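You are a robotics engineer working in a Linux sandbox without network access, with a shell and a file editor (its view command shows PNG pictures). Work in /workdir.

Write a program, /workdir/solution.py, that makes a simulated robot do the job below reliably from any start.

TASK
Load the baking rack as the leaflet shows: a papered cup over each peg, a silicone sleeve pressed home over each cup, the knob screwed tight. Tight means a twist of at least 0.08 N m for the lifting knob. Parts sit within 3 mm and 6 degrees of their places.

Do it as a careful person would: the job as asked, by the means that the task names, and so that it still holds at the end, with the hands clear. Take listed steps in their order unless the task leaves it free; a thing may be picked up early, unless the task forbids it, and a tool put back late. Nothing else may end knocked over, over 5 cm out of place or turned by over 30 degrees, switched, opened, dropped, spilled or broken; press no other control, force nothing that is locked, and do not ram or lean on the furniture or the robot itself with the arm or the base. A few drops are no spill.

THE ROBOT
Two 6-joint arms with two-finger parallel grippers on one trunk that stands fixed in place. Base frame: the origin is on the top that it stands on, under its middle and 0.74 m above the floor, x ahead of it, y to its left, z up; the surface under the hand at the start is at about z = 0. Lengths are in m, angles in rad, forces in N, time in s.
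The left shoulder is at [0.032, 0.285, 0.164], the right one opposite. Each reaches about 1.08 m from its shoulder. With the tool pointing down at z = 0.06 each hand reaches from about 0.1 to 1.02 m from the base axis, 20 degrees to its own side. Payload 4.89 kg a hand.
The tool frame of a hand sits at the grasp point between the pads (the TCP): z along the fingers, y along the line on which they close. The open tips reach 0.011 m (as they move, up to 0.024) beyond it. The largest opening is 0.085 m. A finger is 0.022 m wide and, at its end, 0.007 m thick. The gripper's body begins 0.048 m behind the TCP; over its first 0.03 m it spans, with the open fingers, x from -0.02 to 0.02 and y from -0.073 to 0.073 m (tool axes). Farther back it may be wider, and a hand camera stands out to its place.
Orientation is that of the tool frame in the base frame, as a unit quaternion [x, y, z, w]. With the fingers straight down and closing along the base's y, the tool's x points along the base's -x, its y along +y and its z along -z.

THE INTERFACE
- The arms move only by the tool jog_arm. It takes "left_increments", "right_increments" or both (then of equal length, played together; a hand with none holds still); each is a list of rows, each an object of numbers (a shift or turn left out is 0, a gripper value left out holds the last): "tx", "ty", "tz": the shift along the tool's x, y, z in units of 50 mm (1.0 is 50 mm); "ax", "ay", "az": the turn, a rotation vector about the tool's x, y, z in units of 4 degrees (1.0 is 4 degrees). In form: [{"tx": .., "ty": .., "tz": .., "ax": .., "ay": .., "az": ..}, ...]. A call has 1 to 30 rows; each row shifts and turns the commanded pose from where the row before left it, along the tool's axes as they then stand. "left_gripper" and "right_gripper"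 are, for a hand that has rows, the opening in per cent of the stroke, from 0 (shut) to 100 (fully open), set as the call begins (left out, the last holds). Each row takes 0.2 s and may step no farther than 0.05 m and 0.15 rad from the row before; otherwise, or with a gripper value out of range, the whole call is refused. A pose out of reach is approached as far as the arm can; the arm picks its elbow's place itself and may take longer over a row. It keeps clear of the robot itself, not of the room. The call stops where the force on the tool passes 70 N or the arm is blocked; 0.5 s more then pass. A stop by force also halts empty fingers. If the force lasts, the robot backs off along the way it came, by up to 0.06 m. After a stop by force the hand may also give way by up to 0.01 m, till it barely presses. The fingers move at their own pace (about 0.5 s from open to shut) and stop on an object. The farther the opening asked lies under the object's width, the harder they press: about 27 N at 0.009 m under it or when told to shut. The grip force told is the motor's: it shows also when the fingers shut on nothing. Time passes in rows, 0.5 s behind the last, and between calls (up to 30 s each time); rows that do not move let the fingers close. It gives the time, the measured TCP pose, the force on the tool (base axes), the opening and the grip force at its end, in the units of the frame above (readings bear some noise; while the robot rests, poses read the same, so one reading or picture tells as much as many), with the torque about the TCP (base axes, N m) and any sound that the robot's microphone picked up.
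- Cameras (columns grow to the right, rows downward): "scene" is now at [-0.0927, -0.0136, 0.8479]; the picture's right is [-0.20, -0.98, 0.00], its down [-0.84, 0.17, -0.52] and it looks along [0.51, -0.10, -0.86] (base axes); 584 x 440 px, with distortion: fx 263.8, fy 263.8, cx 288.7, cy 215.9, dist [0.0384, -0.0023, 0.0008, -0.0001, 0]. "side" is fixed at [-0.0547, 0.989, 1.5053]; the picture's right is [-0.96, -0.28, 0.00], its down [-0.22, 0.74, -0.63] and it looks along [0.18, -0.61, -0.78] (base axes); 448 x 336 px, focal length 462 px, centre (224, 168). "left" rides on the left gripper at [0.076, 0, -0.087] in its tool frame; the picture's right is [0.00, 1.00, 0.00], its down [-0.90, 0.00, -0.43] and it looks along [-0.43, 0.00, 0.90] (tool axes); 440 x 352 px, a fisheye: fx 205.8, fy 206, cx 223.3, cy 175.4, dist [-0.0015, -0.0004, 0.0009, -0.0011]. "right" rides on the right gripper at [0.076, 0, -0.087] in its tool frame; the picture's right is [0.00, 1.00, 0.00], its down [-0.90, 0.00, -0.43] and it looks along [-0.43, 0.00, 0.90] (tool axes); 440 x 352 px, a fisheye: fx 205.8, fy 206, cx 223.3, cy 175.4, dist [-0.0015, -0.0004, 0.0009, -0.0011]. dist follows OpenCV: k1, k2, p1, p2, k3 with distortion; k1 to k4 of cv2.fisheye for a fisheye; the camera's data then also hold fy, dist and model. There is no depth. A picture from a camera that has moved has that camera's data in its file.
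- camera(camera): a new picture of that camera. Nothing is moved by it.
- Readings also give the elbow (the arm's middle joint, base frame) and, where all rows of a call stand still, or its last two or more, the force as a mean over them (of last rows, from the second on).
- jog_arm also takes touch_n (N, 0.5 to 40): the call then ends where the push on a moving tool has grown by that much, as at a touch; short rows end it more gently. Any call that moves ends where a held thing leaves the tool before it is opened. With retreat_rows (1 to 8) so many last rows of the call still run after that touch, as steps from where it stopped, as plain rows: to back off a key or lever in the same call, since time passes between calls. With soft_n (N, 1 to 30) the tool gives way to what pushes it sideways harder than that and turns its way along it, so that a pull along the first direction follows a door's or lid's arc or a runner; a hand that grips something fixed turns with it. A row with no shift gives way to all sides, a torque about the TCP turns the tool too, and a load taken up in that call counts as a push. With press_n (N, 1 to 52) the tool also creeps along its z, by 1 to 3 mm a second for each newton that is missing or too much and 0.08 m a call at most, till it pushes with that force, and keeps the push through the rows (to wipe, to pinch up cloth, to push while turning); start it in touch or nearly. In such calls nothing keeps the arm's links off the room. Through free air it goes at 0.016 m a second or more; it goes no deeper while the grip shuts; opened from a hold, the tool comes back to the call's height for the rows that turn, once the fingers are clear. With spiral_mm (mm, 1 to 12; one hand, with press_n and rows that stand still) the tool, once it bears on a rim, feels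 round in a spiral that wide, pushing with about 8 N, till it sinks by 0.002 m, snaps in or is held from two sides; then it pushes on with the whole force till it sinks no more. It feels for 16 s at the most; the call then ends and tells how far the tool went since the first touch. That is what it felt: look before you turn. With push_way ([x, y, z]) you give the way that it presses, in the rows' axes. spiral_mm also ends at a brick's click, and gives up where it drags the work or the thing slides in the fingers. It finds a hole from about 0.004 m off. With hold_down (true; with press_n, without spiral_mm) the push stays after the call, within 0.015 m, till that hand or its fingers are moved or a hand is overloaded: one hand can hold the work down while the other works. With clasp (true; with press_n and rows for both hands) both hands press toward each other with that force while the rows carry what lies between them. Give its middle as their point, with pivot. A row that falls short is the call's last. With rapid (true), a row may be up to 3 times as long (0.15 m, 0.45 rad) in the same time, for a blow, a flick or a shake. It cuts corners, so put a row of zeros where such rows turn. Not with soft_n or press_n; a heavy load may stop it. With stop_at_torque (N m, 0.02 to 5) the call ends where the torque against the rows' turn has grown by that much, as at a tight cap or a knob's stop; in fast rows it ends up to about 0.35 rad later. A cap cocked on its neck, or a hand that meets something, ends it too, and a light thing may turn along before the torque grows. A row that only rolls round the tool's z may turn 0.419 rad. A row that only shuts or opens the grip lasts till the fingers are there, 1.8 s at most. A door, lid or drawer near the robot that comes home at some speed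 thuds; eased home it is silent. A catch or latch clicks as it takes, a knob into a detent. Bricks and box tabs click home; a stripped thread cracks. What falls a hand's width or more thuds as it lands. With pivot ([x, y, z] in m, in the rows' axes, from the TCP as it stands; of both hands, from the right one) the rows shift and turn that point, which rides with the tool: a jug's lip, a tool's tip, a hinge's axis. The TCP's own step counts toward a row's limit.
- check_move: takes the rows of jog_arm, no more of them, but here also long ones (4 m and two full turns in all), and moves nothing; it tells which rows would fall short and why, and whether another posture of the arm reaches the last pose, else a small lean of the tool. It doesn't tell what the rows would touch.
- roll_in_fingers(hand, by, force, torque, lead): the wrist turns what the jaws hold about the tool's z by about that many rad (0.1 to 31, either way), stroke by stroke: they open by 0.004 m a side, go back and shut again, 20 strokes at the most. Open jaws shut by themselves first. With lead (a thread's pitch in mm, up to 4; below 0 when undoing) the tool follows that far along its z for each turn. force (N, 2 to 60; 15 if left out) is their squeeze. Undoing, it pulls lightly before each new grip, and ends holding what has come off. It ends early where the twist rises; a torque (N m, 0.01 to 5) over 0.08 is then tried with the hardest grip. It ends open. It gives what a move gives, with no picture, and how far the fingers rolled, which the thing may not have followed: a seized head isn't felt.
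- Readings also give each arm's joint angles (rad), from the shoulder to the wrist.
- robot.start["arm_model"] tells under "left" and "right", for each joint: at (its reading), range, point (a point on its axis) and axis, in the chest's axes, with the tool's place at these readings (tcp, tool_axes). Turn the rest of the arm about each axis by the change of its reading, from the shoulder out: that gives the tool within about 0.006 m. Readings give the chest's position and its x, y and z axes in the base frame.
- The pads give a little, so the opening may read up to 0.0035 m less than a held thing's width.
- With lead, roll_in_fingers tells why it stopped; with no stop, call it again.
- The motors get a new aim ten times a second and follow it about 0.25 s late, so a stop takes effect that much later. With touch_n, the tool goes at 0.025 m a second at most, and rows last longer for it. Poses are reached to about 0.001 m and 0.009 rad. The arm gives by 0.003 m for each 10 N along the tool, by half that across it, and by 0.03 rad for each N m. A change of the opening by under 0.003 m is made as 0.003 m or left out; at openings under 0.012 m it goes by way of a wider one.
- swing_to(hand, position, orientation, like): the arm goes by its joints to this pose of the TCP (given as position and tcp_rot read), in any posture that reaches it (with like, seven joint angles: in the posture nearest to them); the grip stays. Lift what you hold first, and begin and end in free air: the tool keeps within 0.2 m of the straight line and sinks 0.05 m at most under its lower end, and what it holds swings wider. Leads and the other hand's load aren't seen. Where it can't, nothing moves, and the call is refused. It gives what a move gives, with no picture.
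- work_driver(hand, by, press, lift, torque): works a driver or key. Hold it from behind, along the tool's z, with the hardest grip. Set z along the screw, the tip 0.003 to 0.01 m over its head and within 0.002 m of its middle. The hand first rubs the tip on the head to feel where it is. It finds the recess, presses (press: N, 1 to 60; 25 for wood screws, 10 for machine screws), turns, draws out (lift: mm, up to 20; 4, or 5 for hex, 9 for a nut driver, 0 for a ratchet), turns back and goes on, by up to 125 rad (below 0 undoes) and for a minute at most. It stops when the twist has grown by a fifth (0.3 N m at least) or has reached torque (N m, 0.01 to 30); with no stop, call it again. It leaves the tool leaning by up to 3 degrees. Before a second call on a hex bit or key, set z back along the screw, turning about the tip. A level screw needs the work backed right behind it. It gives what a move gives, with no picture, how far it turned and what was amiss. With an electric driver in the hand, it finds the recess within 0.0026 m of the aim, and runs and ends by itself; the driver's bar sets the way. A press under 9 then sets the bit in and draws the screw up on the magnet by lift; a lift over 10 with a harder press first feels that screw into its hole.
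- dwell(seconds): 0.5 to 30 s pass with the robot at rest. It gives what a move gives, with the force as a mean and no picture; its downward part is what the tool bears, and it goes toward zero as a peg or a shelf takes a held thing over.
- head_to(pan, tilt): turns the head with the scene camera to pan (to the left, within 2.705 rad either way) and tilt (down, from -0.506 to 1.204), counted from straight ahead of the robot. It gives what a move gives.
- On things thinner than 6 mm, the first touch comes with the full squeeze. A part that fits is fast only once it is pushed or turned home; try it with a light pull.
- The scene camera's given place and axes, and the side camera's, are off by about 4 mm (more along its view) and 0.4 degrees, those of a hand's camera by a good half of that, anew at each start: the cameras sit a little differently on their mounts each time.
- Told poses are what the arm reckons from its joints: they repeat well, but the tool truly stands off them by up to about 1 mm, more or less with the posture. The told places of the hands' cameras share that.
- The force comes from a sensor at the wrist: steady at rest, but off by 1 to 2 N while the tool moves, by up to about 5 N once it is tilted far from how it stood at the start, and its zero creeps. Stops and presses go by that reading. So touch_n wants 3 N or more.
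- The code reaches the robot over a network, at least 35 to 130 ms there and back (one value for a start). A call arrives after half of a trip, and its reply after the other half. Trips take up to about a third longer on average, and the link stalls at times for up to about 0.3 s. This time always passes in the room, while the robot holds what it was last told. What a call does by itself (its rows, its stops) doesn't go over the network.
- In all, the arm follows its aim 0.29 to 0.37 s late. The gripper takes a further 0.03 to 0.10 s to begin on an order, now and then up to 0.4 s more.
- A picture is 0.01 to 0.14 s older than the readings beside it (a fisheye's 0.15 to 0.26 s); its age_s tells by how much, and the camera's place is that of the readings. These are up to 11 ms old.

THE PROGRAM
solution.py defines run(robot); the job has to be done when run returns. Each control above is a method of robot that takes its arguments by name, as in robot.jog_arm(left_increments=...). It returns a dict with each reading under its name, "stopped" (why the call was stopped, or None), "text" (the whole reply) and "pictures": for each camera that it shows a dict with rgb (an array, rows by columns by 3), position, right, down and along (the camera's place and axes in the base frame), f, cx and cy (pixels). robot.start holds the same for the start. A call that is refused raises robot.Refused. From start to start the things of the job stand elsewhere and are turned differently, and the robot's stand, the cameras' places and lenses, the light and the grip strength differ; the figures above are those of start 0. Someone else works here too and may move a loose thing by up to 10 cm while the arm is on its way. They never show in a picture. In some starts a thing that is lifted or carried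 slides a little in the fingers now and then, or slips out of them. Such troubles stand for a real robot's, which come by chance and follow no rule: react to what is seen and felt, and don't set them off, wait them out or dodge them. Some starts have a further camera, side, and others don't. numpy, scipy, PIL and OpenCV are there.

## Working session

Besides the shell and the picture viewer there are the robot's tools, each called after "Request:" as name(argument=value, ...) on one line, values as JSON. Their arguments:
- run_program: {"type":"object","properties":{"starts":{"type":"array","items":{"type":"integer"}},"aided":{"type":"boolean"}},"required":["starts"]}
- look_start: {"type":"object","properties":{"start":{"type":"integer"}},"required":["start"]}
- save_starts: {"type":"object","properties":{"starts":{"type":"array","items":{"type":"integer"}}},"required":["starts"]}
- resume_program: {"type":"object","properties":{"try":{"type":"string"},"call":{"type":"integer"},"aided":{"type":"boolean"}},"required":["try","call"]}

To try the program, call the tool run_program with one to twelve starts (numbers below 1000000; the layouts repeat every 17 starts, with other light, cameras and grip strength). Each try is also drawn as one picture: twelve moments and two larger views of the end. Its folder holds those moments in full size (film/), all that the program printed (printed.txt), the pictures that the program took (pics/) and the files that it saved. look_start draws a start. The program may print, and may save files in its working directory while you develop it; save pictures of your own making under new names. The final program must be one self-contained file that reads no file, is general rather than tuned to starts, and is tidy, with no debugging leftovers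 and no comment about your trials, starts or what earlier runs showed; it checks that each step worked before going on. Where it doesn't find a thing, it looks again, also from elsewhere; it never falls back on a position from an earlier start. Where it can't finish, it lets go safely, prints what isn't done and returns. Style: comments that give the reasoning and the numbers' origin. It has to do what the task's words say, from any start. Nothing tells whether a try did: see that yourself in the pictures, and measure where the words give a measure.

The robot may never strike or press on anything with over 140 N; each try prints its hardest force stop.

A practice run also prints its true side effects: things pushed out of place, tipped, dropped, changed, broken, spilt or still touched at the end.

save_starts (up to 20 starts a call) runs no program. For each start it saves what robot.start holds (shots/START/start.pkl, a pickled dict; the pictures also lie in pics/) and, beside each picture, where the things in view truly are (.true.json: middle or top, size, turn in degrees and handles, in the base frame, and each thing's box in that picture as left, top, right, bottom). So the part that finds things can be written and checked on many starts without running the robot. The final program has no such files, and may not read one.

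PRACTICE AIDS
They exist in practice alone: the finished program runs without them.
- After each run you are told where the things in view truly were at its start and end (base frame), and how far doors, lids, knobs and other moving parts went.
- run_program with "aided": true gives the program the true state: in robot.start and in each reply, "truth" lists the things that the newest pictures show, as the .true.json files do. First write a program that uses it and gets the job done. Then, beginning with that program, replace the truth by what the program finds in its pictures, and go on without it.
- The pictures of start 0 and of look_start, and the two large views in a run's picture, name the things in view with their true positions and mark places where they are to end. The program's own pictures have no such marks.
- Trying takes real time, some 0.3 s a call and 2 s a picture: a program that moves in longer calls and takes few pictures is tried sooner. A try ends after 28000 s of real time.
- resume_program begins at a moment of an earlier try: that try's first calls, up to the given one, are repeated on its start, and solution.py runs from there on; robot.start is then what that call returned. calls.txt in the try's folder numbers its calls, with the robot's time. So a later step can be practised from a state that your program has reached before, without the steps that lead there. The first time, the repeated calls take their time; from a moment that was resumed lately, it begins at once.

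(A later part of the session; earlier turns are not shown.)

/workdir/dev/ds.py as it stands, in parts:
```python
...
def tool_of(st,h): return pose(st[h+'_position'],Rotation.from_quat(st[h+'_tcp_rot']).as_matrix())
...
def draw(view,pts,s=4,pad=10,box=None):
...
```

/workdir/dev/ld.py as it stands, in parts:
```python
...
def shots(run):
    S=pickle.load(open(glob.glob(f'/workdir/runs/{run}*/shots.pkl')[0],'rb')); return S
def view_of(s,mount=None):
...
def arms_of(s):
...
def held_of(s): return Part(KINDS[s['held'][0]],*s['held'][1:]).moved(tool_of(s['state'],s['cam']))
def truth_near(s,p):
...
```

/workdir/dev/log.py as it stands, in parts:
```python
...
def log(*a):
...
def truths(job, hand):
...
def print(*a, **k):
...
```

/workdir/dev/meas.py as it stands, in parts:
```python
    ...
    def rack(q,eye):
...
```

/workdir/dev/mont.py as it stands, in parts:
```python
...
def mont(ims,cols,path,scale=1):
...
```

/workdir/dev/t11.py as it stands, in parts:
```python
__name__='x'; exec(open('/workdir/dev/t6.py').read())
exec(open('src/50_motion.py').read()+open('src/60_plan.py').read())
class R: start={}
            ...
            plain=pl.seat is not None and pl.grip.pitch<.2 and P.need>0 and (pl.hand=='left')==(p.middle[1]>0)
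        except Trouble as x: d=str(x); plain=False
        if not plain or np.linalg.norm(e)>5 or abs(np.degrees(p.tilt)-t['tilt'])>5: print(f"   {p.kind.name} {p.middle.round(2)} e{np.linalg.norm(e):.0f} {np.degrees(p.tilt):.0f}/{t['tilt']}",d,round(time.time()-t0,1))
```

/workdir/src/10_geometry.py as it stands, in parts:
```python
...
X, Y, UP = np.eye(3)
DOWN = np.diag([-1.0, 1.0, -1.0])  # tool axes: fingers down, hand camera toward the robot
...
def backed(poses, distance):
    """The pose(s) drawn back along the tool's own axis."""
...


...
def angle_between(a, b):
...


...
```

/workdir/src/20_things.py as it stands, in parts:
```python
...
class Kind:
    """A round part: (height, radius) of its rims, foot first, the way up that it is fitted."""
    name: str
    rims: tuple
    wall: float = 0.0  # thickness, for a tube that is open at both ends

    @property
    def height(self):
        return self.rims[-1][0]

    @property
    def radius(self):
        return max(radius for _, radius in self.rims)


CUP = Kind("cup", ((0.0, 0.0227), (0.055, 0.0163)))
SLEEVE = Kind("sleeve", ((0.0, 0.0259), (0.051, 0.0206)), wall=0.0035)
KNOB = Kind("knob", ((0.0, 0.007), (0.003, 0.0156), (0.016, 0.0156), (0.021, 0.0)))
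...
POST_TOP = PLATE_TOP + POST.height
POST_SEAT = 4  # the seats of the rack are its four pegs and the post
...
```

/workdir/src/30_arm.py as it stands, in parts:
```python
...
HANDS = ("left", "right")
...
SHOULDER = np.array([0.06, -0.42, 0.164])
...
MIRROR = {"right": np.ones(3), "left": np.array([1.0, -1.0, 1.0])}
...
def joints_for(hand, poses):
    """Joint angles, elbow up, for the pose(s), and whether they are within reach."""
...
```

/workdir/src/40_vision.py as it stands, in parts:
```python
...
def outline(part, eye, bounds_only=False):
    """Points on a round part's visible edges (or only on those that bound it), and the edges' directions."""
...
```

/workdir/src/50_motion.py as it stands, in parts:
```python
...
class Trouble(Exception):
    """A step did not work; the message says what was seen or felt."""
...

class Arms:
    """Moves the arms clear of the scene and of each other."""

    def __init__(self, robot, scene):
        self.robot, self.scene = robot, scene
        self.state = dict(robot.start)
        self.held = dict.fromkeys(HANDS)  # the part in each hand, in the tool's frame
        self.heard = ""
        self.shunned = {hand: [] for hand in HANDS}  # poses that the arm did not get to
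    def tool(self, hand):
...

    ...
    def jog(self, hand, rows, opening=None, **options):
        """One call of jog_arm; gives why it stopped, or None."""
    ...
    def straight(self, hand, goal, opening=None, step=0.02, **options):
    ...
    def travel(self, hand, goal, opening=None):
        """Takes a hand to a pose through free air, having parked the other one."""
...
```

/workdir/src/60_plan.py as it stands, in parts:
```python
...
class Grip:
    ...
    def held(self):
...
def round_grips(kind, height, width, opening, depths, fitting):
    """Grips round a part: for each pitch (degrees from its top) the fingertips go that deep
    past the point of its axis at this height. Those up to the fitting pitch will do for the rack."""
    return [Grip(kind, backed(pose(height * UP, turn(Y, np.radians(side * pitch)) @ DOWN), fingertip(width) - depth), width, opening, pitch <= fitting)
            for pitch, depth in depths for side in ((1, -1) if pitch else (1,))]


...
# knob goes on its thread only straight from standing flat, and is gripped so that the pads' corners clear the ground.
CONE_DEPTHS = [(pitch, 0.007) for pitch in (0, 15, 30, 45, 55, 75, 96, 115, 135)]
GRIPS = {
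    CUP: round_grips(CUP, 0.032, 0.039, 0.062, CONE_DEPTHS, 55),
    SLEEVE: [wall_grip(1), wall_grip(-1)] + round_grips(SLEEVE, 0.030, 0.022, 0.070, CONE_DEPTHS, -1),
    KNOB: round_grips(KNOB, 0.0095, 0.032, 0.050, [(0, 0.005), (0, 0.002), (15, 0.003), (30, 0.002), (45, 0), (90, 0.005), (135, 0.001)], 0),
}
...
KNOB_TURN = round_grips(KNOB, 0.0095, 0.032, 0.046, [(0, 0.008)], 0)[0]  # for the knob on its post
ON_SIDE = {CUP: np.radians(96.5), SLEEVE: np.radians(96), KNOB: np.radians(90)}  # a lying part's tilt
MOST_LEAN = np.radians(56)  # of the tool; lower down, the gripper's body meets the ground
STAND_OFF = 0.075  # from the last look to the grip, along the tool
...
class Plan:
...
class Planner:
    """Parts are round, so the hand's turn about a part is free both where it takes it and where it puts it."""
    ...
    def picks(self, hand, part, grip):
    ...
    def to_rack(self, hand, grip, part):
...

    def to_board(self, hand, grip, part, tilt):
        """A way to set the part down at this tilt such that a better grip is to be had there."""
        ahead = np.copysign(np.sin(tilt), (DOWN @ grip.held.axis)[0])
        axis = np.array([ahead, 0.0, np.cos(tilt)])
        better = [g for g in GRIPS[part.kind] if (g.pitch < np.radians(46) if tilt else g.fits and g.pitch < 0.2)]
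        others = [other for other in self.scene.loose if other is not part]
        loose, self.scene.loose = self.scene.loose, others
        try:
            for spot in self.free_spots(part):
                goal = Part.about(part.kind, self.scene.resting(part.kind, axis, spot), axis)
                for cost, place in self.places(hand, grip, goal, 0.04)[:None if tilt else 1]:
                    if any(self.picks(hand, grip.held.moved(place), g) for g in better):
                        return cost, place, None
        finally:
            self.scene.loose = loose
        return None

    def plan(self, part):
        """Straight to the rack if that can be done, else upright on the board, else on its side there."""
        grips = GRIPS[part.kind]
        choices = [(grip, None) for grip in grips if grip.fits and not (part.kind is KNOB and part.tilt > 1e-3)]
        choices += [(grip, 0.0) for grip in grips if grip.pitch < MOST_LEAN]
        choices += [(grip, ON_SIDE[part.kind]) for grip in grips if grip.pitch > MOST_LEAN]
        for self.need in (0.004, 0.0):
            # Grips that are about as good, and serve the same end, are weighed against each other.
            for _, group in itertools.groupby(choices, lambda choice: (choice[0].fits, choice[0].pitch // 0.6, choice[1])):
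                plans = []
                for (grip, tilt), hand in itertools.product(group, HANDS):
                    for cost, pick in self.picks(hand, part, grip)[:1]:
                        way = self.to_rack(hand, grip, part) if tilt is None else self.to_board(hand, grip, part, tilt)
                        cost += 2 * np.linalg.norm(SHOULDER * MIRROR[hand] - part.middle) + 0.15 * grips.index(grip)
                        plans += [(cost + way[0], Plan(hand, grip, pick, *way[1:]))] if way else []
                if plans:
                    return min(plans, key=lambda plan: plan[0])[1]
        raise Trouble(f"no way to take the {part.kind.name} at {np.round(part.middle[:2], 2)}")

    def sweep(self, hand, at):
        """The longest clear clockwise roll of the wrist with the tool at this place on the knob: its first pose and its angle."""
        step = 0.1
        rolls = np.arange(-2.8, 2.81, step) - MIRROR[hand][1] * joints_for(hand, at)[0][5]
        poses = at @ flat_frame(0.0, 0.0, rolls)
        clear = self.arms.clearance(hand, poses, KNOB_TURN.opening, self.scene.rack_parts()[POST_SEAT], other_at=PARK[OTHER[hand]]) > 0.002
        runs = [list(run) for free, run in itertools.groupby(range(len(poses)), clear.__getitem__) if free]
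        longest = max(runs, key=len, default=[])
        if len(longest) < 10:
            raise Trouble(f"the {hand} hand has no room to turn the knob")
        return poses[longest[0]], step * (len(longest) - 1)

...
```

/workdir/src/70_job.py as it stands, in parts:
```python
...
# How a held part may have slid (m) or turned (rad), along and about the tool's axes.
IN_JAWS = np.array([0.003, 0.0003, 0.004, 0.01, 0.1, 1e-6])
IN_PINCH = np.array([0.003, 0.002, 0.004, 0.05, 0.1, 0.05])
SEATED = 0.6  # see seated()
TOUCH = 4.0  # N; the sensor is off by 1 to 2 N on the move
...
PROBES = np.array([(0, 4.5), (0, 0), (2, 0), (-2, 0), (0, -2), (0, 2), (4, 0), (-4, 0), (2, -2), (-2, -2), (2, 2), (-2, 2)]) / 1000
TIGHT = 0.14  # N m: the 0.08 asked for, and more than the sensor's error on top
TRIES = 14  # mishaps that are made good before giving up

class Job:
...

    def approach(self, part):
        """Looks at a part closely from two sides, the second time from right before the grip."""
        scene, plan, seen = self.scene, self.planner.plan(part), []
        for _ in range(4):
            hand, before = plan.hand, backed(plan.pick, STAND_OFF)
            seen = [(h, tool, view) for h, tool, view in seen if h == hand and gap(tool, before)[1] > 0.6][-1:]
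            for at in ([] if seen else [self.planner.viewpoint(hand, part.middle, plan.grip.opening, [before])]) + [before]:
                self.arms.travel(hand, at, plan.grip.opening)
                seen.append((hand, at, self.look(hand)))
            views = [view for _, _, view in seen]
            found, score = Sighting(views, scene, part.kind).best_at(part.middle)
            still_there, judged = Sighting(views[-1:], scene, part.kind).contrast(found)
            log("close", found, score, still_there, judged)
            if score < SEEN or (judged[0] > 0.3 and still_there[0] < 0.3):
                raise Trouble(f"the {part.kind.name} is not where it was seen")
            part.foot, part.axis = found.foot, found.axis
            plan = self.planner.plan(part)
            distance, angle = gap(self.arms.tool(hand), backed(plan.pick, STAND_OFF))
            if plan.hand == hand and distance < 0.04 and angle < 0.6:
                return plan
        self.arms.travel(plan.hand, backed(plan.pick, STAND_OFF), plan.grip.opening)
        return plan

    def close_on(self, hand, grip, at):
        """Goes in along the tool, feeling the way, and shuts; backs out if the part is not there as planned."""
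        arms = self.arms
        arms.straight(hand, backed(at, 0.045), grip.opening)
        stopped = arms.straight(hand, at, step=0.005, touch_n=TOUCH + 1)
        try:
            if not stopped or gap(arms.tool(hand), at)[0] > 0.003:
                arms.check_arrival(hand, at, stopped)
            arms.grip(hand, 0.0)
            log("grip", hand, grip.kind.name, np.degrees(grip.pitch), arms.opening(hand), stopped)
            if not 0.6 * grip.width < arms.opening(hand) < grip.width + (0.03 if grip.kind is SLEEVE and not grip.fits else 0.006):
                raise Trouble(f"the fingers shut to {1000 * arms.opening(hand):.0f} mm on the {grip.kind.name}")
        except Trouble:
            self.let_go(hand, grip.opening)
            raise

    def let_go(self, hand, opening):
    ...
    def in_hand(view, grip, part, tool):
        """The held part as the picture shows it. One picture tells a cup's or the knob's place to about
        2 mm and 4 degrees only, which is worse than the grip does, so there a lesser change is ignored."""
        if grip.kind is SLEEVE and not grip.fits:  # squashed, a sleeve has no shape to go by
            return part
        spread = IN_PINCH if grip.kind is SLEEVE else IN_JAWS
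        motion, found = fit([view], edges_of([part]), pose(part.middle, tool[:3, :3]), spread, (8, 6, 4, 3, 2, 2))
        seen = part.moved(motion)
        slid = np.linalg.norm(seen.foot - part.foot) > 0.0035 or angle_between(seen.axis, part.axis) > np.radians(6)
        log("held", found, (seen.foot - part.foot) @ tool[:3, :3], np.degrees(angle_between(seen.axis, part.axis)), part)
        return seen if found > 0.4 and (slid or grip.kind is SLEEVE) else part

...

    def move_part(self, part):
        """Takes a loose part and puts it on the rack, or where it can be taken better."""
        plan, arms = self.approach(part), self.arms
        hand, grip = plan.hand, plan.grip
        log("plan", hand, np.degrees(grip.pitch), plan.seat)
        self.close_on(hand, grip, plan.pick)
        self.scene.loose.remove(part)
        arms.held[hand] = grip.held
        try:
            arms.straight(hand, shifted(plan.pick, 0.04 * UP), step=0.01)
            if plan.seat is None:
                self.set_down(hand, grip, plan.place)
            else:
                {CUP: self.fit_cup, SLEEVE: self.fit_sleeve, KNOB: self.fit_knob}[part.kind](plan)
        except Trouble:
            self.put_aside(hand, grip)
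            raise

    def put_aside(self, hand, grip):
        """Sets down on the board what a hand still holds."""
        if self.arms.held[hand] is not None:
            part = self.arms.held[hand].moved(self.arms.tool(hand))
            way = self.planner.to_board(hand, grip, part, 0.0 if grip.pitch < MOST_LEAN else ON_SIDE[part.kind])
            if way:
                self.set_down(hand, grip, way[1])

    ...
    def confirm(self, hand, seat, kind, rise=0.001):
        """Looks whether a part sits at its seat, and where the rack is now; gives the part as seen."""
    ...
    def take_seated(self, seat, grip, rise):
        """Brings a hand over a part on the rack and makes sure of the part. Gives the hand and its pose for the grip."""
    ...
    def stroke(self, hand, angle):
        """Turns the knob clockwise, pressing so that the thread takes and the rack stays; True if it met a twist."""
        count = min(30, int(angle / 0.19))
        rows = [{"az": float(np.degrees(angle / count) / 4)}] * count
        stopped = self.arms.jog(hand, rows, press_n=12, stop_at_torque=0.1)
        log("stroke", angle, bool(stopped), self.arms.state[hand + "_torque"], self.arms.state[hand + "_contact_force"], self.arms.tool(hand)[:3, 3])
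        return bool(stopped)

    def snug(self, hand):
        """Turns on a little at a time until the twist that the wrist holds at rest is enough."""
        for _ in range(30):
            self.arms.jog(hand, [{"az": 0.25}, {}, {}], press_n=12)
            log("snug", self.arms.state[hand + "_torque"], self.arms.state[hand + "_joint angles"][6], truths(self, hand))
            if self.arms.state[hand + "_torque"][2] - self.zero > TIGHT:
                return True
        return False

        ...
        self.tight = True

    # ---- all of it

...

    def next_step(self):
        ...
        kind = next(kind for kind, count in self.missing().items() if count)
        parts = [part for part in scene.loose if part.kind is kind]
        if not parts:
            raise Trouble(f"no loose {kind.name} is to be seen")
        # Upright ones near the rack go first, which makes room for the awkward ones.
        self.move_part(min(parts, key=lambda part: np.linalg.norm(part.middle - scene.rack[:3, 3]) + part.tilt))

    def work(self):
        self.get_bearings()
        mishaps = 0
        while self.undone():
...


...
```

Request:
resume_program(try="012_start1", call=357, aided=true)

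```text
start 1: the program ran to its end; ended at 784 s after 165 calls; force stops 0; side effects: bake knob is still touched; picture: runs/013_start1/film.png
truly, at the start (base frame, m): papered shot cup middle [0.3, 0.227, 0.039], turned 119.0 degrees; papered shot cup middle [0.457, 0.262, 0.028], turned -97.0 degrees; papered shot cup middle [0.368, 0.3, 0.039], turned -157.0 degrees; papered shot cup middle [0.241, 0.312, 0.039], turned -160.0 degrees; silicone sleeve middle [0.438, -0.172, 0.033], turned 145.0 degrees; silicone sleeve middle [0.181, -0.24, 0.033], turned -147.0 degrees; silicone sleeve middle [0.4, -0.276, 0.037], turned 129.0 degrees; silicone sleeve middle [0.274, -0.135, 0.037], turned -114.0 degrees; lifting knob middle [0.173, -0.147, 0.011], turned -61.0 degrees; baking rack leaflet middle [0.61, 0.099, 0.133], turned -87.0 degrees
truly, at the end (base frame, m): papered shot cup middle [0.273, 0.088, 0.048], turned 86.0 degrees; papered shot cup middle [0.349, 0.087, 0.048], turned -53.0 degrees; papered shot cup middle [0.272, 0.012, 0.048], turned 170.0 degrees; papered shot cup middle [0.347, 0.011, 0.048], turned -131.0 degrees; silicone sleeve middle [0.349, 0.087, 0.046], turned -169.0 degrees; silicone sleeve middle [0.273, 0.088, 0.046], turned -115.0 degrees; silicone sleeve middle [0.347, 0.011, 0.046], turned 85.0 degrees; silicone sleeve middle [0.272, 0.012, 0.046], turned -162.0 degrees; lifting knob middle [0.31, 0.05, 0.112], turned 40.0 degrees; baking rack middle [0.31, 0.05, 0.061], turned -91.0 degrees; baking work board middle [0.31, 0.051, 0.006], turned -90.0 degrees; baking rack leaflet middle [0.61, 0.099, 0.133], turned -87.0 degrees
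0.003, 0.0, 1.571, 1.567, 1.571, -0.089]
left_elbow: [0.059, 0.413, 0.5889]
right_position: [0.3102, 0.0491, 0.1265]
right_tcp_rot: [0.776, -0.631, -0.001, 0.0]
right_contact_force: [-0.3, 0.5, 1.4]
right_torque: [-0.07, -0.07, -0.08]
right_opening: 0.0313
right_grip_force: 41.1
right_joint angles: [0.826, 0.201, 0.0, 1.941, 2.142, 1.569, -0.949]
right_elbow: [0.1119, -0.3531, 0.581]
right joints allow a turn about the tool's z of: [4.014, -2.094]
chest position: [0.0001, -0.0001, 0.164]
chest axes: [[1.0, 0.0, 0.0], [0.0, 1.0, 0.0], [0.0, 0.0, 1.0]]
head pan, tilt: [-0.131, 1.107]
stopped in row 12 (right hand): the torque grew by the amount asked; the commanded pose is now the measured one
```

```bash
cd /workdir; cat runs/013*/log.txt
```

```text
0 -0.859 [0.14, 0.08, 0.05, 0.0, -0.03, -0.07] 0.028 [-1.7, -1.5, 10.1]  [('knob', 49.0, 0.112), ('rack', -90.0, 0.061)]
1 -0.757 [0.1, 0.06, 0.03, -0.02, -0.04, -0.03] 0.017 [-3.0, -2.7, 12.9]  []
2 -0.667 [0.59, 0.56, 0.42, 0.36, 0.29, 0.14] 0.393 [-2.2, -1.9, 12.3]  []
3 -0.571 [0.66, 0.59, 0.57, 0.55, 0.5, 0.56] 0.572 [-1.1, 0.4, 11.3]  [('knob', 41.0, 0.112), ('rack', -90.0, 0.061)]
4 -0.454 [0.5, 0.43, 0.38, 0.33, 0.28, 0.22] 0.357 [0.6, -3.5, 11.8]  []
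5 -0.347 [0.34, 0.31, 0.21, 0.24, 0.19, 0.09] 0.23 [0.8, 0.0, 11.3]  []
6 -0.236 [0.19, 0.18, 0.15, 0.09, 0.05, 0.0] 0.11 [0.9, 0.1, 11.1]  [('knob', 41.0, 0.112), ('rack', -90.0, 0.061)]
7 -0.141 [0.57, 0.45, 0.34, 0.38, 0.29, 0.38] 0.402 [1.4, -0.8, 11.8]  []
8 -0.044 [0.68, 0.6, 0.58, 0.58, 0.5, 0.57] 0.585 [0.9, 0.2, 11.1]  []
9 0.072 [0.52, 0.45, 0.43, 0.34, 0.42, 0.39] 0.425 [1.1, 0.0, 10.7]  [('knob', 41.0, 0.112), ('rack', -91.0, 0.061)]
10 0.178 [0.39, 0.38, 0.3, 0.28, 0.3, 0.3] 0.325 [-0.3, -3.7, 14.4]  []
11 0.288 [0.23, 0.16, 0.11, 0.04, 0.01, -0.13] 0.07 [1.3, 0.2, 11.5]  []
12 0.386 [0.47, 0.47, 0.36, 0.32, 0.25, 0.25] 0.353 [0.3, -2.8, 9.8]  [('knob', 41.0, 0.112), ('rack', -91.0, 0.061)]
13 0.485 [0.66, 0.55, 0.45, 0.42, 0.36, 0.3] 0.457 [1.1, 0.2, 10.7]  []
14 0.588 [0.47, 0.49, 0.43, 0.42, 0.45, 0.43] 0.448 [0.8, -0.5, 11.2]  []
15 0.702 [0.43, 0.35, 0.32, 0.31, 0.29, 0.25] 0.325 [1.1, -2.8, 9.4]  [('knob', 40.0, 0.112), ('rack', -91.0, 0.061)]
16 0.81 [0.26, 0.22, 0.16, 0.08, 0.02, -0.12] 0.103 [0.8, -2.9, 11.8]  []
17 0.902 [0.45, 0.5, 0.5, 0.2, 0.17, 0.15] 0.328 [1.1, -2.7, 10.4]  []
18 1.009 [0.63, 0.59, 0.51, 0.53, 0.43, 0.31] 0.5 [1.3, -3.2, 10.1]  [('knob', 40.0, 0.112), ('rack', -91.0, 0.061)]
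19 1.112 [0.51, 0.49, 0.46, 0.4, 0.36, 0.34] 0.427 [0.7, -3.1, 11.7]  []
20 1.223 [0.4, 0.37, 0.28, 0.22, 0.2, 0.2] 0.278 [-1.8, 0.6, 11.9]  []
21 1.335 [0.28, 0.18, 0.17, 0.12, 0.04, 0.0] 0.132 [0.7, -3.0, 10.4]  [('knob', 40.0, 0.112), ('rack', -91.0, 0.061)]
22 1.429 [0.5, 0.38, 0.38, 0.34, 0.26, 0.22] 0.347 [0.6, -3.6, 12.9]  []
23 1.527 [0.65, 0.61, 0.58, 0.57, 0.45, 0.48] 0.557 [-1.2, 0.0, 11.8]  []
24 1.644 [0.53, 0.46, 0.39, 0.48, 0.46, 0.44] 0.46 [0.5, -2.7, 12.2]  [('knob', 40.0, 0.112), ('rack', -91.0, 0.061)]
25 1.749 [0.35, 0.33, 0.25, 0.23, 0.19, 0.19] 0.257 [-1.8, 0.6, 12.3]  []
```

```bash
cd /workdir; grep -v "fit_rack" runs/012_start9/log.txt | cut -c1-150 | awk '/grip .* knob/{f=1} f' | head -22; echo; grep -B6 -A3 "!! Looking" runs/012_start15/log.txt | grep -v fit_rack | cut -c1-150; echo; for s in 1 4 9 15; do echo == $s; grep -hE "held|grip .* (cup|sleeve)" runs/012_start$s/log.txt | grep -v "sleeve 0 0.04" | cut -d' ' -f4- | cut -c1-60 | paste - - | tr '\t' '|'; done
```

```text
482s c301 p60 grip right knob 135 0.0312 None
485s c303 p60 !! Looking again: the knob slipped out of the right hand.
504s c316 p64 parts [<knob [220, -48, 21] 180d>]
504s c316 p64 !! Looking again: no way to take the knob at [ 0.22 -0.05].
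521s c329 p68 parts [<knob [220, -48, 21] 180d>]
521s c329 p68 !! Looking again: no way to take the knob at [ 0.22 -0.05].
538s c342 p72 parts [<knob [220, -48, 21] 180d>]
538s c342 p72 !! Looking again: no way to take the knob at [ 0.22 -0.05].
555s c355 p76 parts [<knob [220, -48, 21] 180d>]
555s c355 p76 !! Looking again: no way to take the knob at [ 0.22 -0.05].
572s c368 p80 parts [<knob [220, -48, 21] 180d>]
572s c368 p80 !! Looking again: no way to take the knob at [ 0.22 -0.05].
589s c381 p84 parts [<knob [220, -48, 21] 180d>]
589s c381 p84 !! Looking again: no way to take the knob at [ 0.22 -0.05].
606s c394 p88 parts [<knob [220, -49, 22] 0d>]
620s c401 p90 close <knob [220, -49, 21] 180d> 0.5939 [0.5971] [1]
620s c401 p90 !! Looking again: no way to take the knob at [ 0.22 -0.05].
637s c414 p94 parts [<knob [220, -49, 22] 0d>]
651s c421 p96 close <knob [220, -49, 22] 180d> 0.6035 [0.615] [1]
651s c421 p96 !! Looking again: no way to take the knob at [ 0.22 -0.05].
668s c434 p100 parts [<knob [220, -48, 21] 180d>]
668s c434 p100 !! Looking again: no way to take the knob at [ 0.22 -0.05].

92s c50 p13 lower 0.0005 True [0 0.7 1]
95s c54 p14 confirm 0.8396 <cup [273, 38, 48] 0d>
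104s c60 p16 close <cup [460, 77, 28] 0d> 0.8915 [0.8998] [0.8983]
104s c60 p16 plan left 0 0
110s c64 p16 !! Looking again: the left hand ended 26 mm from its goal (stopped in row  6 (left hand): the force on the tool changed by as much as was
126s c77 p20 parts [<knob [439, -174, 13] 24d> <cup [472, 114, 28] 0d> <sleeve [172, -168, 32] 15d> <cup [283, 311, 38] 0d> <sleeve [406, -277, 37] 0d
143s c84 p22 close <cup [473, 114, 28] 0d> 0.879 [0.8885] [0.7966]
--
499s c320 p63 plan right 0 4
504s c323 p63 grip right knob 0 0.0317 None
513s c327 p64 held 0.4345 [-0.0019 -0 -0.0005] 7.454 <knob [309, 1, 141] 0d>
517s c331 p65 held 0.8667 [-0.0014 0 -0.0017] 15.43 <knob [369, -139, 62] 8d>
522s c334 p65 lower 0.0024 True [-0.1 0.5 0.7]
525s c336 p65 !! Looking again: the knob has slid in the fingers.
543s c349 p69 parts [<knob [371, -140, 22] 0d>]
558s c356 p71 close <knob [371, -140, 21] 0d> 0.8189 [0.7798] [1]

== 1
grip left cup 0 0.0389 None|held 0.7632 [-0.0017 -0.0004 0.0021] 1.102 <cup [272, 87, 99
grip left cup 0 0.0389 None|held 0.601 [-0.001 0.0003 0.0021] 1.49 <cup [348, 88, 100] 0
grip left cup 0 0.0389 None|held 0.5512 [-0.0011 0.0002 0.0022] 1.026 <cup [272, 12, 98]
grip left cup 15 0.0389 None|held 0.743 [-0.0004 -0.0001 0.0018] 1.171 <cup [348, 13, 100
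grip left sleeve 5.6 0.0065 None|held 0.7855 [-0.0007 -0.0002 0.0007] 1.329 <sleeve [271, 11,
grip right sleeve 5.6 0.0065 None|held 0.8403 [-0.0011 -0.0013 -0.0007] 1.558 <sleeve [349, 12
grip right sleeve 5.6 0.0061 None|held 0.8321 [0.0004 -0.0019 -0.001] 1.944 <sleeve [346, 86, 
grip right sleeve 45 0.022 None|grip left sleeve 5.6 0.0065 None
held 0.6893 [0.0005 -0.0006 -0.0011] 1.828 <sleeve [273, 87,|held 0.5468 [-0.0023 -0 0.0028] 4.848 <knob [309, 50, 143] 0
held 0.697 [0 -0 -0.0021] 13.18 <knob [249, -90, 59] 5d>|held 0.2839 [-0.0003 0.0001 -0.0012] 2.588 <knob [310, 50, 1
== 4
grip left cup 0 0.0389 None|held 0.6104 [-0.0008 0.0003 -0.0016] 3.557 <cup [347, 39, 98
grip left cup 0 0.0389 None|held 0.7619 [-0.002 0.0003 -0.0009] 3.988 <cup [274, 37, 99]
grip left cup 0 0.0389 None|held 0.7805 [-0.0007 0.0002 0.0025] 1.575 <cup [347, -38, 99
grip left cup 45 0.0393 None|held 0.9155 [-0.0044 0.0001 0.0022] 4.928 <cup [272, -38, 99
grip right sleeve 5.6 0.0059 None|held 0.8395 [-0.0004 0.0004 -0.001] 1.813 <sleeve [272, -37,
grip right sleeve 5.6 0.0063 None|held 0.8538 [0.0011 -0.0003 -0.0012] 1.532 <sleeve [347, -37
grip right sleeve 15 0.0211 None|grip left sleeve 5.6 0.0063 None
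held 0.7072 [-0 -0.0004 -0.0008] 3.916 <sleeve [272, 40, 122|grip right sleeve 30 0.0215 None
grip right sleeve 5.6 0.0063 None|held 0.8415 [0.0002 0.0008 -0.0015] 1.409 <sleeve [347, 39, 
held 0.498 [-0.0024 -0.0003 0.001] 4.083 <knob [309, 1, 142]|
== 9
grip left cup 0 0.0394 None|held 0.7918 [-0.0012 0.0001 -0.0018] 3.933 <cup [349, 37, 99
grip left cup 0 0.0382 None|held 0.7742 [-0.0015 0 0.0043] 1.122 <cup [271, 38, 99] 0d>
grip left cup 0 0.0386 None|held 0.7737 [-0.0017 0.0002 0.0079] 1.294 <cup [347, -38, 97
grip left cup 96 0.0406 None|held 0.7513 [0.0015 0.0002 -0.0005] 0.462 <cup [231, 140, 70
grip left cup 45 0.0394 None|held 0.9062 [-0.0005 -0.0002 0.0011] 1.977 <cup [271, -38, 1
grip right sleeve 5.6 0.0062 None|held 0.8733 [-0.0021 -0.0011 0] 1.52 <sleeve [349, -38, 121]
grip right sleeve 5.6 0.0062 None|held 0.7462 [0.0002 -0.0016 -0.0013] 2.068 <sleeve [272, -40
grip right sleeve 5.6 0.0059 None|held 0.789 [-0.0008 -0.0015 0.0002] 1.914 <sleeve [350, 37, 
grip right sleeve 30 0.0215 None|grip right sleeve 5.6 0.0059 None
held 0.8119 [0.0006 -0 -0.0004] 1.251 <sleeve [273, 38, 121]|
== 15
grip left cup 0 0.0384 None|held 0.7634 [-0.0005 0.0002 0.0023] 1.468 <cup [271, 37, 99]
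grip left cup 0 0.0384 None|held 0.7256 [-0.0013 0.0001 0.0021] 0.7931 <cup [347, 38, 98
grip left cup 0 0.0389 None|held 0.6955 [-0.0011 0.0001 -0.001] 3.791 <cup [273, -38, 99
grip left cup 96 0.0403 None|held 0.8929 [-0.0003 0.0001 -0.0011] 1.188 <cup [230, 139, 7
grip left cup 45 0.0396 None|held 0.8111 [-0.0026 0.0002 0.0015] 0.6506 <cup [348, -38, 9
grip right sleeve 5.6 0.006 None|held 0.8228 [-0.0003 -0.0001 0.0001] 1.964 <sleeve [273, -38
grip right sleeve 5.6 0.006 None|held 0.8487 [0.0006 -0.0013 -0.0015] 1.78 <sleeve [348, -37,
grip right sleeve 5.6 0.006 None|held 0.8524 [0.0006 -0.0014 -0.0012] 1.918 <sleeve [274, 38,
grip right sleeve 30 0.0211 None|grip right sleeve 5.6 0.006 None
held 0.7669 [0.0002 -0.0005 -0.0004] 2.248 <sleeve [346, 39,|held 0.7153 [-0.0011 0.0002 -0.0009] 1.555 <knob [390, -141,
held 0.4345 [-0.0019 -0 -0.0005] 7.454 <knob [309, 1, 141] 0|held 0.8667 [-0.0014 0 -0.0017] 15.43 <knob [369, -139, 62] 
held 0.5822 [-0.0021 -0.0001 0.0001] 5.099 <knob [310, 0, 14|
```

```bash
cd /workdir && cat > dev/t14.py <<'E'
exec(open('/workdir/dev/ld.py').read())
exec(open('src/70_job.py').read())
ims=[]
for run in sys.argv[1:]:
  for k,s in enumerate(shots(run)):
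    if not s['held']: continue
    p=held_of(s); t=truth_near(s,p); tool=tool_of(s['state'],s['cam'])
    if t is None: continue
    d=(t['centre']-p.middle)@tool[:3,:3]*1000
    if p.kind is KNOB or np.linalg.norm(d)>2.5 or abs(t['tilt']-np.degrees(p.tilt))>4:
        print(run,k,p.kind.name,'true shift',d.round(1),'tilt',t['tilt'],'vs',round(np.degrees(p.tilt)),'lean',round(np.degrees(angle_between(tool[:3,2],-UP))))
    if p.kind is KNOB:
        v=view_of(s); ims.append(draw(v,outline(p,v.eye)[0],s=3,box=((160,130),(290,240))))
mont(ims,5,'v/a.png')
E
python dev/t14.py 010 012_start1 012_start4 012_start9 012_start15
```

```text
010 64 sleeve true shift [-0.5 -0.1 -7.6] tilt 1 vs 0 lean 6
010 78 knob true shift [-0.4  0.  -1.4] tilt 2 vs 0 lean 15
010 81 knob true shift [ 0.8  0.4 -0.8] tilt 4 vs 0 lean 0
010 82 knob true shift [ 1.1  0.1 -0.1] tilt 0 vs 0 lean 3
010 83 knob true shift [ 1.3 -0.5 -0.8] tilt 1 vs 0 lean 4
010 84 knob true shift [ 0.9 -0.3 -0.7] tilt 0 vs 0 lean 4
010 85 knob true shift [ 1.  -0.3 -0.2] tilt 0 vs 0 lean 4
010 86 knob true shift [ 1.2  0.2 -0.5] tilt 0 vs 0 lean 4
010 87 knob true shift [ 1.1  0.2 -1. ] tilt 0 vs 0 lean 4
010 88 knob true shift [ 1.1 -0.3 -0.6] tilt 0 vs 0 lean 4
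010 89 knob true shift [ 1.4 -0.3 -0.4] tilt 0 vs 0 lean 3
010 90 knob true shift [ 1.2 -0.6 -0.9] tilt 0 vs 0 lean 4
012_start1 52 sleeve true shift [0.9 6.8 2.4] tilt 4 vs 0 lean 30
012_start1 60 knob true shift [-1.2  0.6 -0.2] tilt 3 vs 0 lean 15
012_start1 63 knob true shift [-0.9  0.4 -0.2] tilt 1 vs 0 lean 0
012_start1 64 knob true shift [ 0.5 -0.4  0. ] tilt 1 vs 8 lean 0
012_start1 71 knob true shift [-0.4  0.2 -0.6] tilt 4 vs 0 lean 0
012_start4 41 sleeve true shift [-0.6  6.1  6. ] tilt 4 vs 0 lean 15
012_start4 55 sleeve true shift [2.4 7.  1.4] tilt 1 vs 0 lean 30
012_start4 63 knob true shift [-1.4 -0.5  0.6] tilt 3 vs 0 lean 0
012_start9 16 cup true shift [ 0.2 -0.3  2.6] tilt 0 vs 0 lean 0
012_start9 20 cup true shift [-0.2  0.2  6.4] tilt 1 vs 0 lean 0
012_start9 24 cup true shift [2.6 0.4 0.3] tilt 102 vs 97 lean 1
012_start15 52 sleeve true shift [0.9 6.8 2.4] tilt 4 vs 0 lean 30
012_start15 60 knob true shift [-1.2  0.6 -0.2] tilt 3 vs 0 lean 15
012_start15 63 knob true shift [-0.9  0.4 -0.2] tilt 1 vs 0 lean 0
012_start15 64 knob true shift [ 0.5 -0.4  0. ] tilt 1 vs 8 lean 0
012_start15 71 knob true shift [-0.4  0.2 -0.6] tilt 4 vs 0 lean 0
```

```bash
cd /workdir && sed -i "s#runs/{run}\*/shots.pkl')\[0\]#runs/{run}/shots.pkl' if '_' in run else f'/workdir/runs/{run}*/shots.pkl')[0]#" dev/ld.py && cat > dev/sub.py <<'E'
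def sub(f,a,b):
    f='/workdir/'+f; s=open(f).read(); assert s.count(a)==1,(f,a[:60],s.count(a)); open(f,'w').write(s.replace(a,b))
def between(f,a,b,new):
    f='/workdir/'+f; s=open(f).read(); i=s.index(a); j=s.index(b,i+1); open(f,'w').write(s[:i]+new+s[j:])
J,P,M,V,T,F,L='src/70_job.py','src/60_plan.py','src/50_motion.py','src/40_vision.py','src/20_things.py','src/45_parts.py','dev/log.py'
E
python - <<'E'
exec(open('/workdir/dev/sub.py').read())
sub(P,'for pitch, depth in depths for side in ((1, -1) if pitch else (1,))]','for pitch, depth in depths for side in ((1, -1) if pitch % 180 else (1,))]')
sub(P,'(0, 15, 30, 45, 55, 75, 96, 115, 135)]','(0, 15, 30, 45, 55, 75, 96, 115, 135, 155, 180)]')
sub(P,'(45, 0), (90, 0.005), (135, 0.001)], 0)','(45, 0), (90, 0.005), (110, 0.005), (70, 0.005), (135, 0.001), (160, 0.003), (180, 0.004)], 0)')
sub(P,'''    @property
    def pitch(self):
        return angle_between(self.tool[:3, 2], -UP)
''','''    @property
    def pitch(self):
        return angle_between(self.tool[:3, 2], -UP)

    @property
    def rest_tilt(self):
        """The least tilt at which the part can be set down from this grip: upright, on its side or upside down."""
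        return next(tilt for tilt in (0.0, ON_SIDE[self.kind], np.pi) if self.pitch - tilt < MOST_LEAN)
''')
between(P,'    def to_board(self','        others = [other','''    def to_board(self, hand, grip, part):
        """A way to set the part down such that a better grip is to be had there."""
        tilt = grip.rest_tilt
        axis = np.array([np.copysign(np.sin(tilt), (DOWN @ grip.held.axis)[0]), 0.0, np.cos(tilt)])
        better = [g for g in GRIPS[part.kind] if (g.rest_tilt < tilt and tilt - g.pitch < np.radians(52) if tilt else g.fits and g.pitch < 0.2)]
''')
between(P,'    def plan(self','    def sweep(','''    def plan(self, part):
        """Straight to the rack if that can be done, else to the board, as near upright as can be."""
        grips = GRIPS[part.kind]
        choices = [(grip, True) for grip in grips if grip.fits and not (part.kind is KNOB and part.tilt > 1e-3)]
        choices += [(grip, False) for grip in grips]
        for self.need in (0.004, 0.0):
            # Grips that are about as good, and serve the same end, are weighed against each other.
            for _, group in itertools.groupby(choices, lambda choice: (choice[0].fits, choice[0].pitch > 0.6, choice[0].rest_tilt, choice[1])):
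                plans = []
                for (grip, direct), hand in itertools.product(group, HANDS):
                    for cost, pick in self.picks(hand, part, grip)[:1]:
                        way = self.to_rack(hand, grip, part) if direct else self.to_board(hand, grip, part)
                        cost += 2 * np.linalg.norm(SHOULDER * MIRROR[hand] - part.middle) + 0.15 * grips.index(grip)
                        plans += [(cost + way[0], Plan(hand, grip, pick, *way[1:]))] if way else []
                if plans:
                    return min(plans, key=lambda plan: plan[0])[1]
        return None

''')
sub(J,'self.planner.to_board(hand, grip, part, 0.0 if grip.pitch < MOST_LEAN else ON_SIDE[part.kind])','self.planner.to_board(hand, grip, part)')
sub(J,'''    def approach(self, part):
        """Looks at a part closely from two sides, the second time from right before the grip."""
        scene, plan, seen = self.scene, self.planner.plan(part), []
''','''    def approach(self, part, plan):
        """Looks at a part closely from two sides, the second time from right before the grip, and plans anew."""
        scene, seen = self.scene, []
''')
sub(J,'''            plan = self.planner.plan(part)
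            distance''','''            plan = self.planner.plan(part)
            if plan is None:
                raise Trouble(f"there is no way to take the {part.kind.name} as it lies")
            distance''')
sub(J,'def move_part(self, part):','def move_part(self, part, plan):')
sub(J,'self.approach(part), self.arms','self.approach(part, plan), self.arms')
between(J,'        parts = [part for part in scene.loose if part.kind is kind]','    def work(','''        parts = [part for part in scene.loose if part.kind is kind]
        # Upright ones near the rack go first, which makes room for the awkward ones.
        for part in sorted(parts, key=lambda part: np.linalg.norm(part.middle - scene.rack[:3, 3]) + part.tilt):
            plan = self.planner.plan(part)
            if plan is not None:
                return self.move_part(part, plan)
        raise Trouble(f"no loose {kind.name} is {'within reach' if parts else 'to be seen'}")

''')
sub(J,'grip.width + (0.03 if grip.kind is SLEEVE and not grip.fits else 0.006)','grip.width + (0.03 if grip.kind is SLEEVE and not grip.fits else 0.008)')
sub(J,'''IN_JAWS = np.array([0.003, 0.0003, 0.004, 0.01, 0.1, 1e-6])
IN_PINCH = np.array([0.003, 0.002, 0.004, 0.05, 0.1, 0.05])
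''','''# The knob is too short for a picture to tell its tilt; it straightens itself on the stud.
IN_HAND = {CUP: np.array([0.003, 0.0003, 0.004, 0.01, 0.1, 1e-6]), SLEEVE: np.array([0.003, 0.002, 0.004, 0.05, 0.1, 0.05]),
           KNOB: np.array([0.003, 0.0003, 0.004, 1e-6, 1e-6, 1e-6])}
''')
sub(J,'''        spread = IN_PINCH if grip.kind is SLEEVE else IN_JAWS
''','')
sub(J,'tool[:3, :3]), spread, (8,','tool[:3, :3]), IN_HAND[grip.kind], (8,')
sub(J,"TIGHT = 0.14  # N m: the 0.08 asked for, and more than the sensor's error on top","TIGHT = 0.25  # N m; 0.08 is asked for, but the reading wavers by 0.1 in a grip. The pads slip at about 0.6.")
between(J,'    def snug(self','    # ---- all of it','''    def snug(self, hand, zero):
        """Turns on by 2 degrees at a time until the wrist holds the twist wanted. The stop of a stroke
        will not do for that: the wrist swings back from it and loosens the knob by some 13 degrees."""
        for _ in range(int(SNUG_ROOM / np.radians(2))):
            self.arms.jog(hand, [{"az": 0.5}], press_n=12)
            log("snug", self.arms.state[hand + "_torque"], self.arms.state[hand + "_joint angles"][6], self.arms.heard.strip())
            if self.arms.state[hand + "_torque"][2] - zero > TIGHT:
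                return True
        return False

    def screw_knob(self):
        arms = self.arms
        hand, at = self.take_seated(POST_SEAT, KNOB_TURN, 0.004)
        at, sweep = self.planner.sweep(hand, at)
        arms.travel(hand, backed(at, STAND_OFF), KNOB_TURN.opening)
        zero = arms.state[hand + "_torque"][2]
        self.close_on(hand, KNOB_TURN, at)
        for _ in range(int(60 / (sweep - SNUG_ROOM))):  # the thread takes about 37 rad
            tight = self.stroke(hand, sweep - SNUG_ROOM) and self.snug(hand, zero)
            arms.grip(hand, KNOB_TURN.opening)
            if tight:
                break
            rolled = MIRROR[hand][1] * (joints_for(hand, arms.tool(hand))[0] - joints_for(hand, at)[0])[5]
            arms.jog(hand, roll_rows(-rolled, 0.4))
            arms.straight(hand, at)  # pressing has left the tool lower
            arms.grip(hand, 0.0)
        self.let_go(hand, KNOB_TURN.opening)
        knob = self.confirm(hand, POST_SEAT, KNOB, 0.004)
        log("knob", knob.foot[2] - POST_TOP, truths(self, hand))
        if not tight or knob.foot[2] > POST_TOP + 0.003:
            raise Trouble("the knob did not screw down")
        self.tight = True

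''')
between(J,'        count = min(30, int(angle / 0.19))','        log("stroke"','''        stopped = self.arms.jog(hand, roll_rows(angle, 0.19), press_n=12, stop_at_torque=0.1)
''')
sub(J,'TRIES = 14','SNUG_ROOM = 0.7  # rad of the wrist\'s roll that a stroke leaves over for tightening\nTRIES = 14')
sub(M,'''class Arms:''','''def roll_rows(angle, step):
    """Rows that roll the tool about its own axis, by no more than that step each."""
    count = int(abs(angle) / step) + 1
    return [{"az": float(angle / count / np.radians(4))}] * count


class Arms:''')
sub(P,'if len(longest) < 10:','if len(longest) < 15:')
sub('dev/t11.py','except Trouble as x: d=str(x)','except AttributeError as x: d="NO WAY"')
E
cat > dev/t15.py <<'E'
exec(open('/workdir/dev/ld.py').read())
s=shots(sys.argv[1])[int(sys.argv[2])]; A=arms_of(s); P=Planner(A,A.scene)
for p in A.scene.loose:
    t0=time.time(); pl=P.plan(p)
    print(p.kind.name,p.middle,np.degrees(p.tilt),pl and (pl.hand,np.degrees(pl.grip.pitch),pl.seat,pl.place[:3,3],P.need),time.time()-t0)
E
python dev/t15.py 012_start9 70; ./build.sh dev/log.py
```

```text
knob [ 0.22   -0.0481  0.0215] 180.0 ('right', np.float64(180.0), None, array([ 0.3103, -0.1602,  0.042 ]), 0.004) 0.25190281867980957
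```

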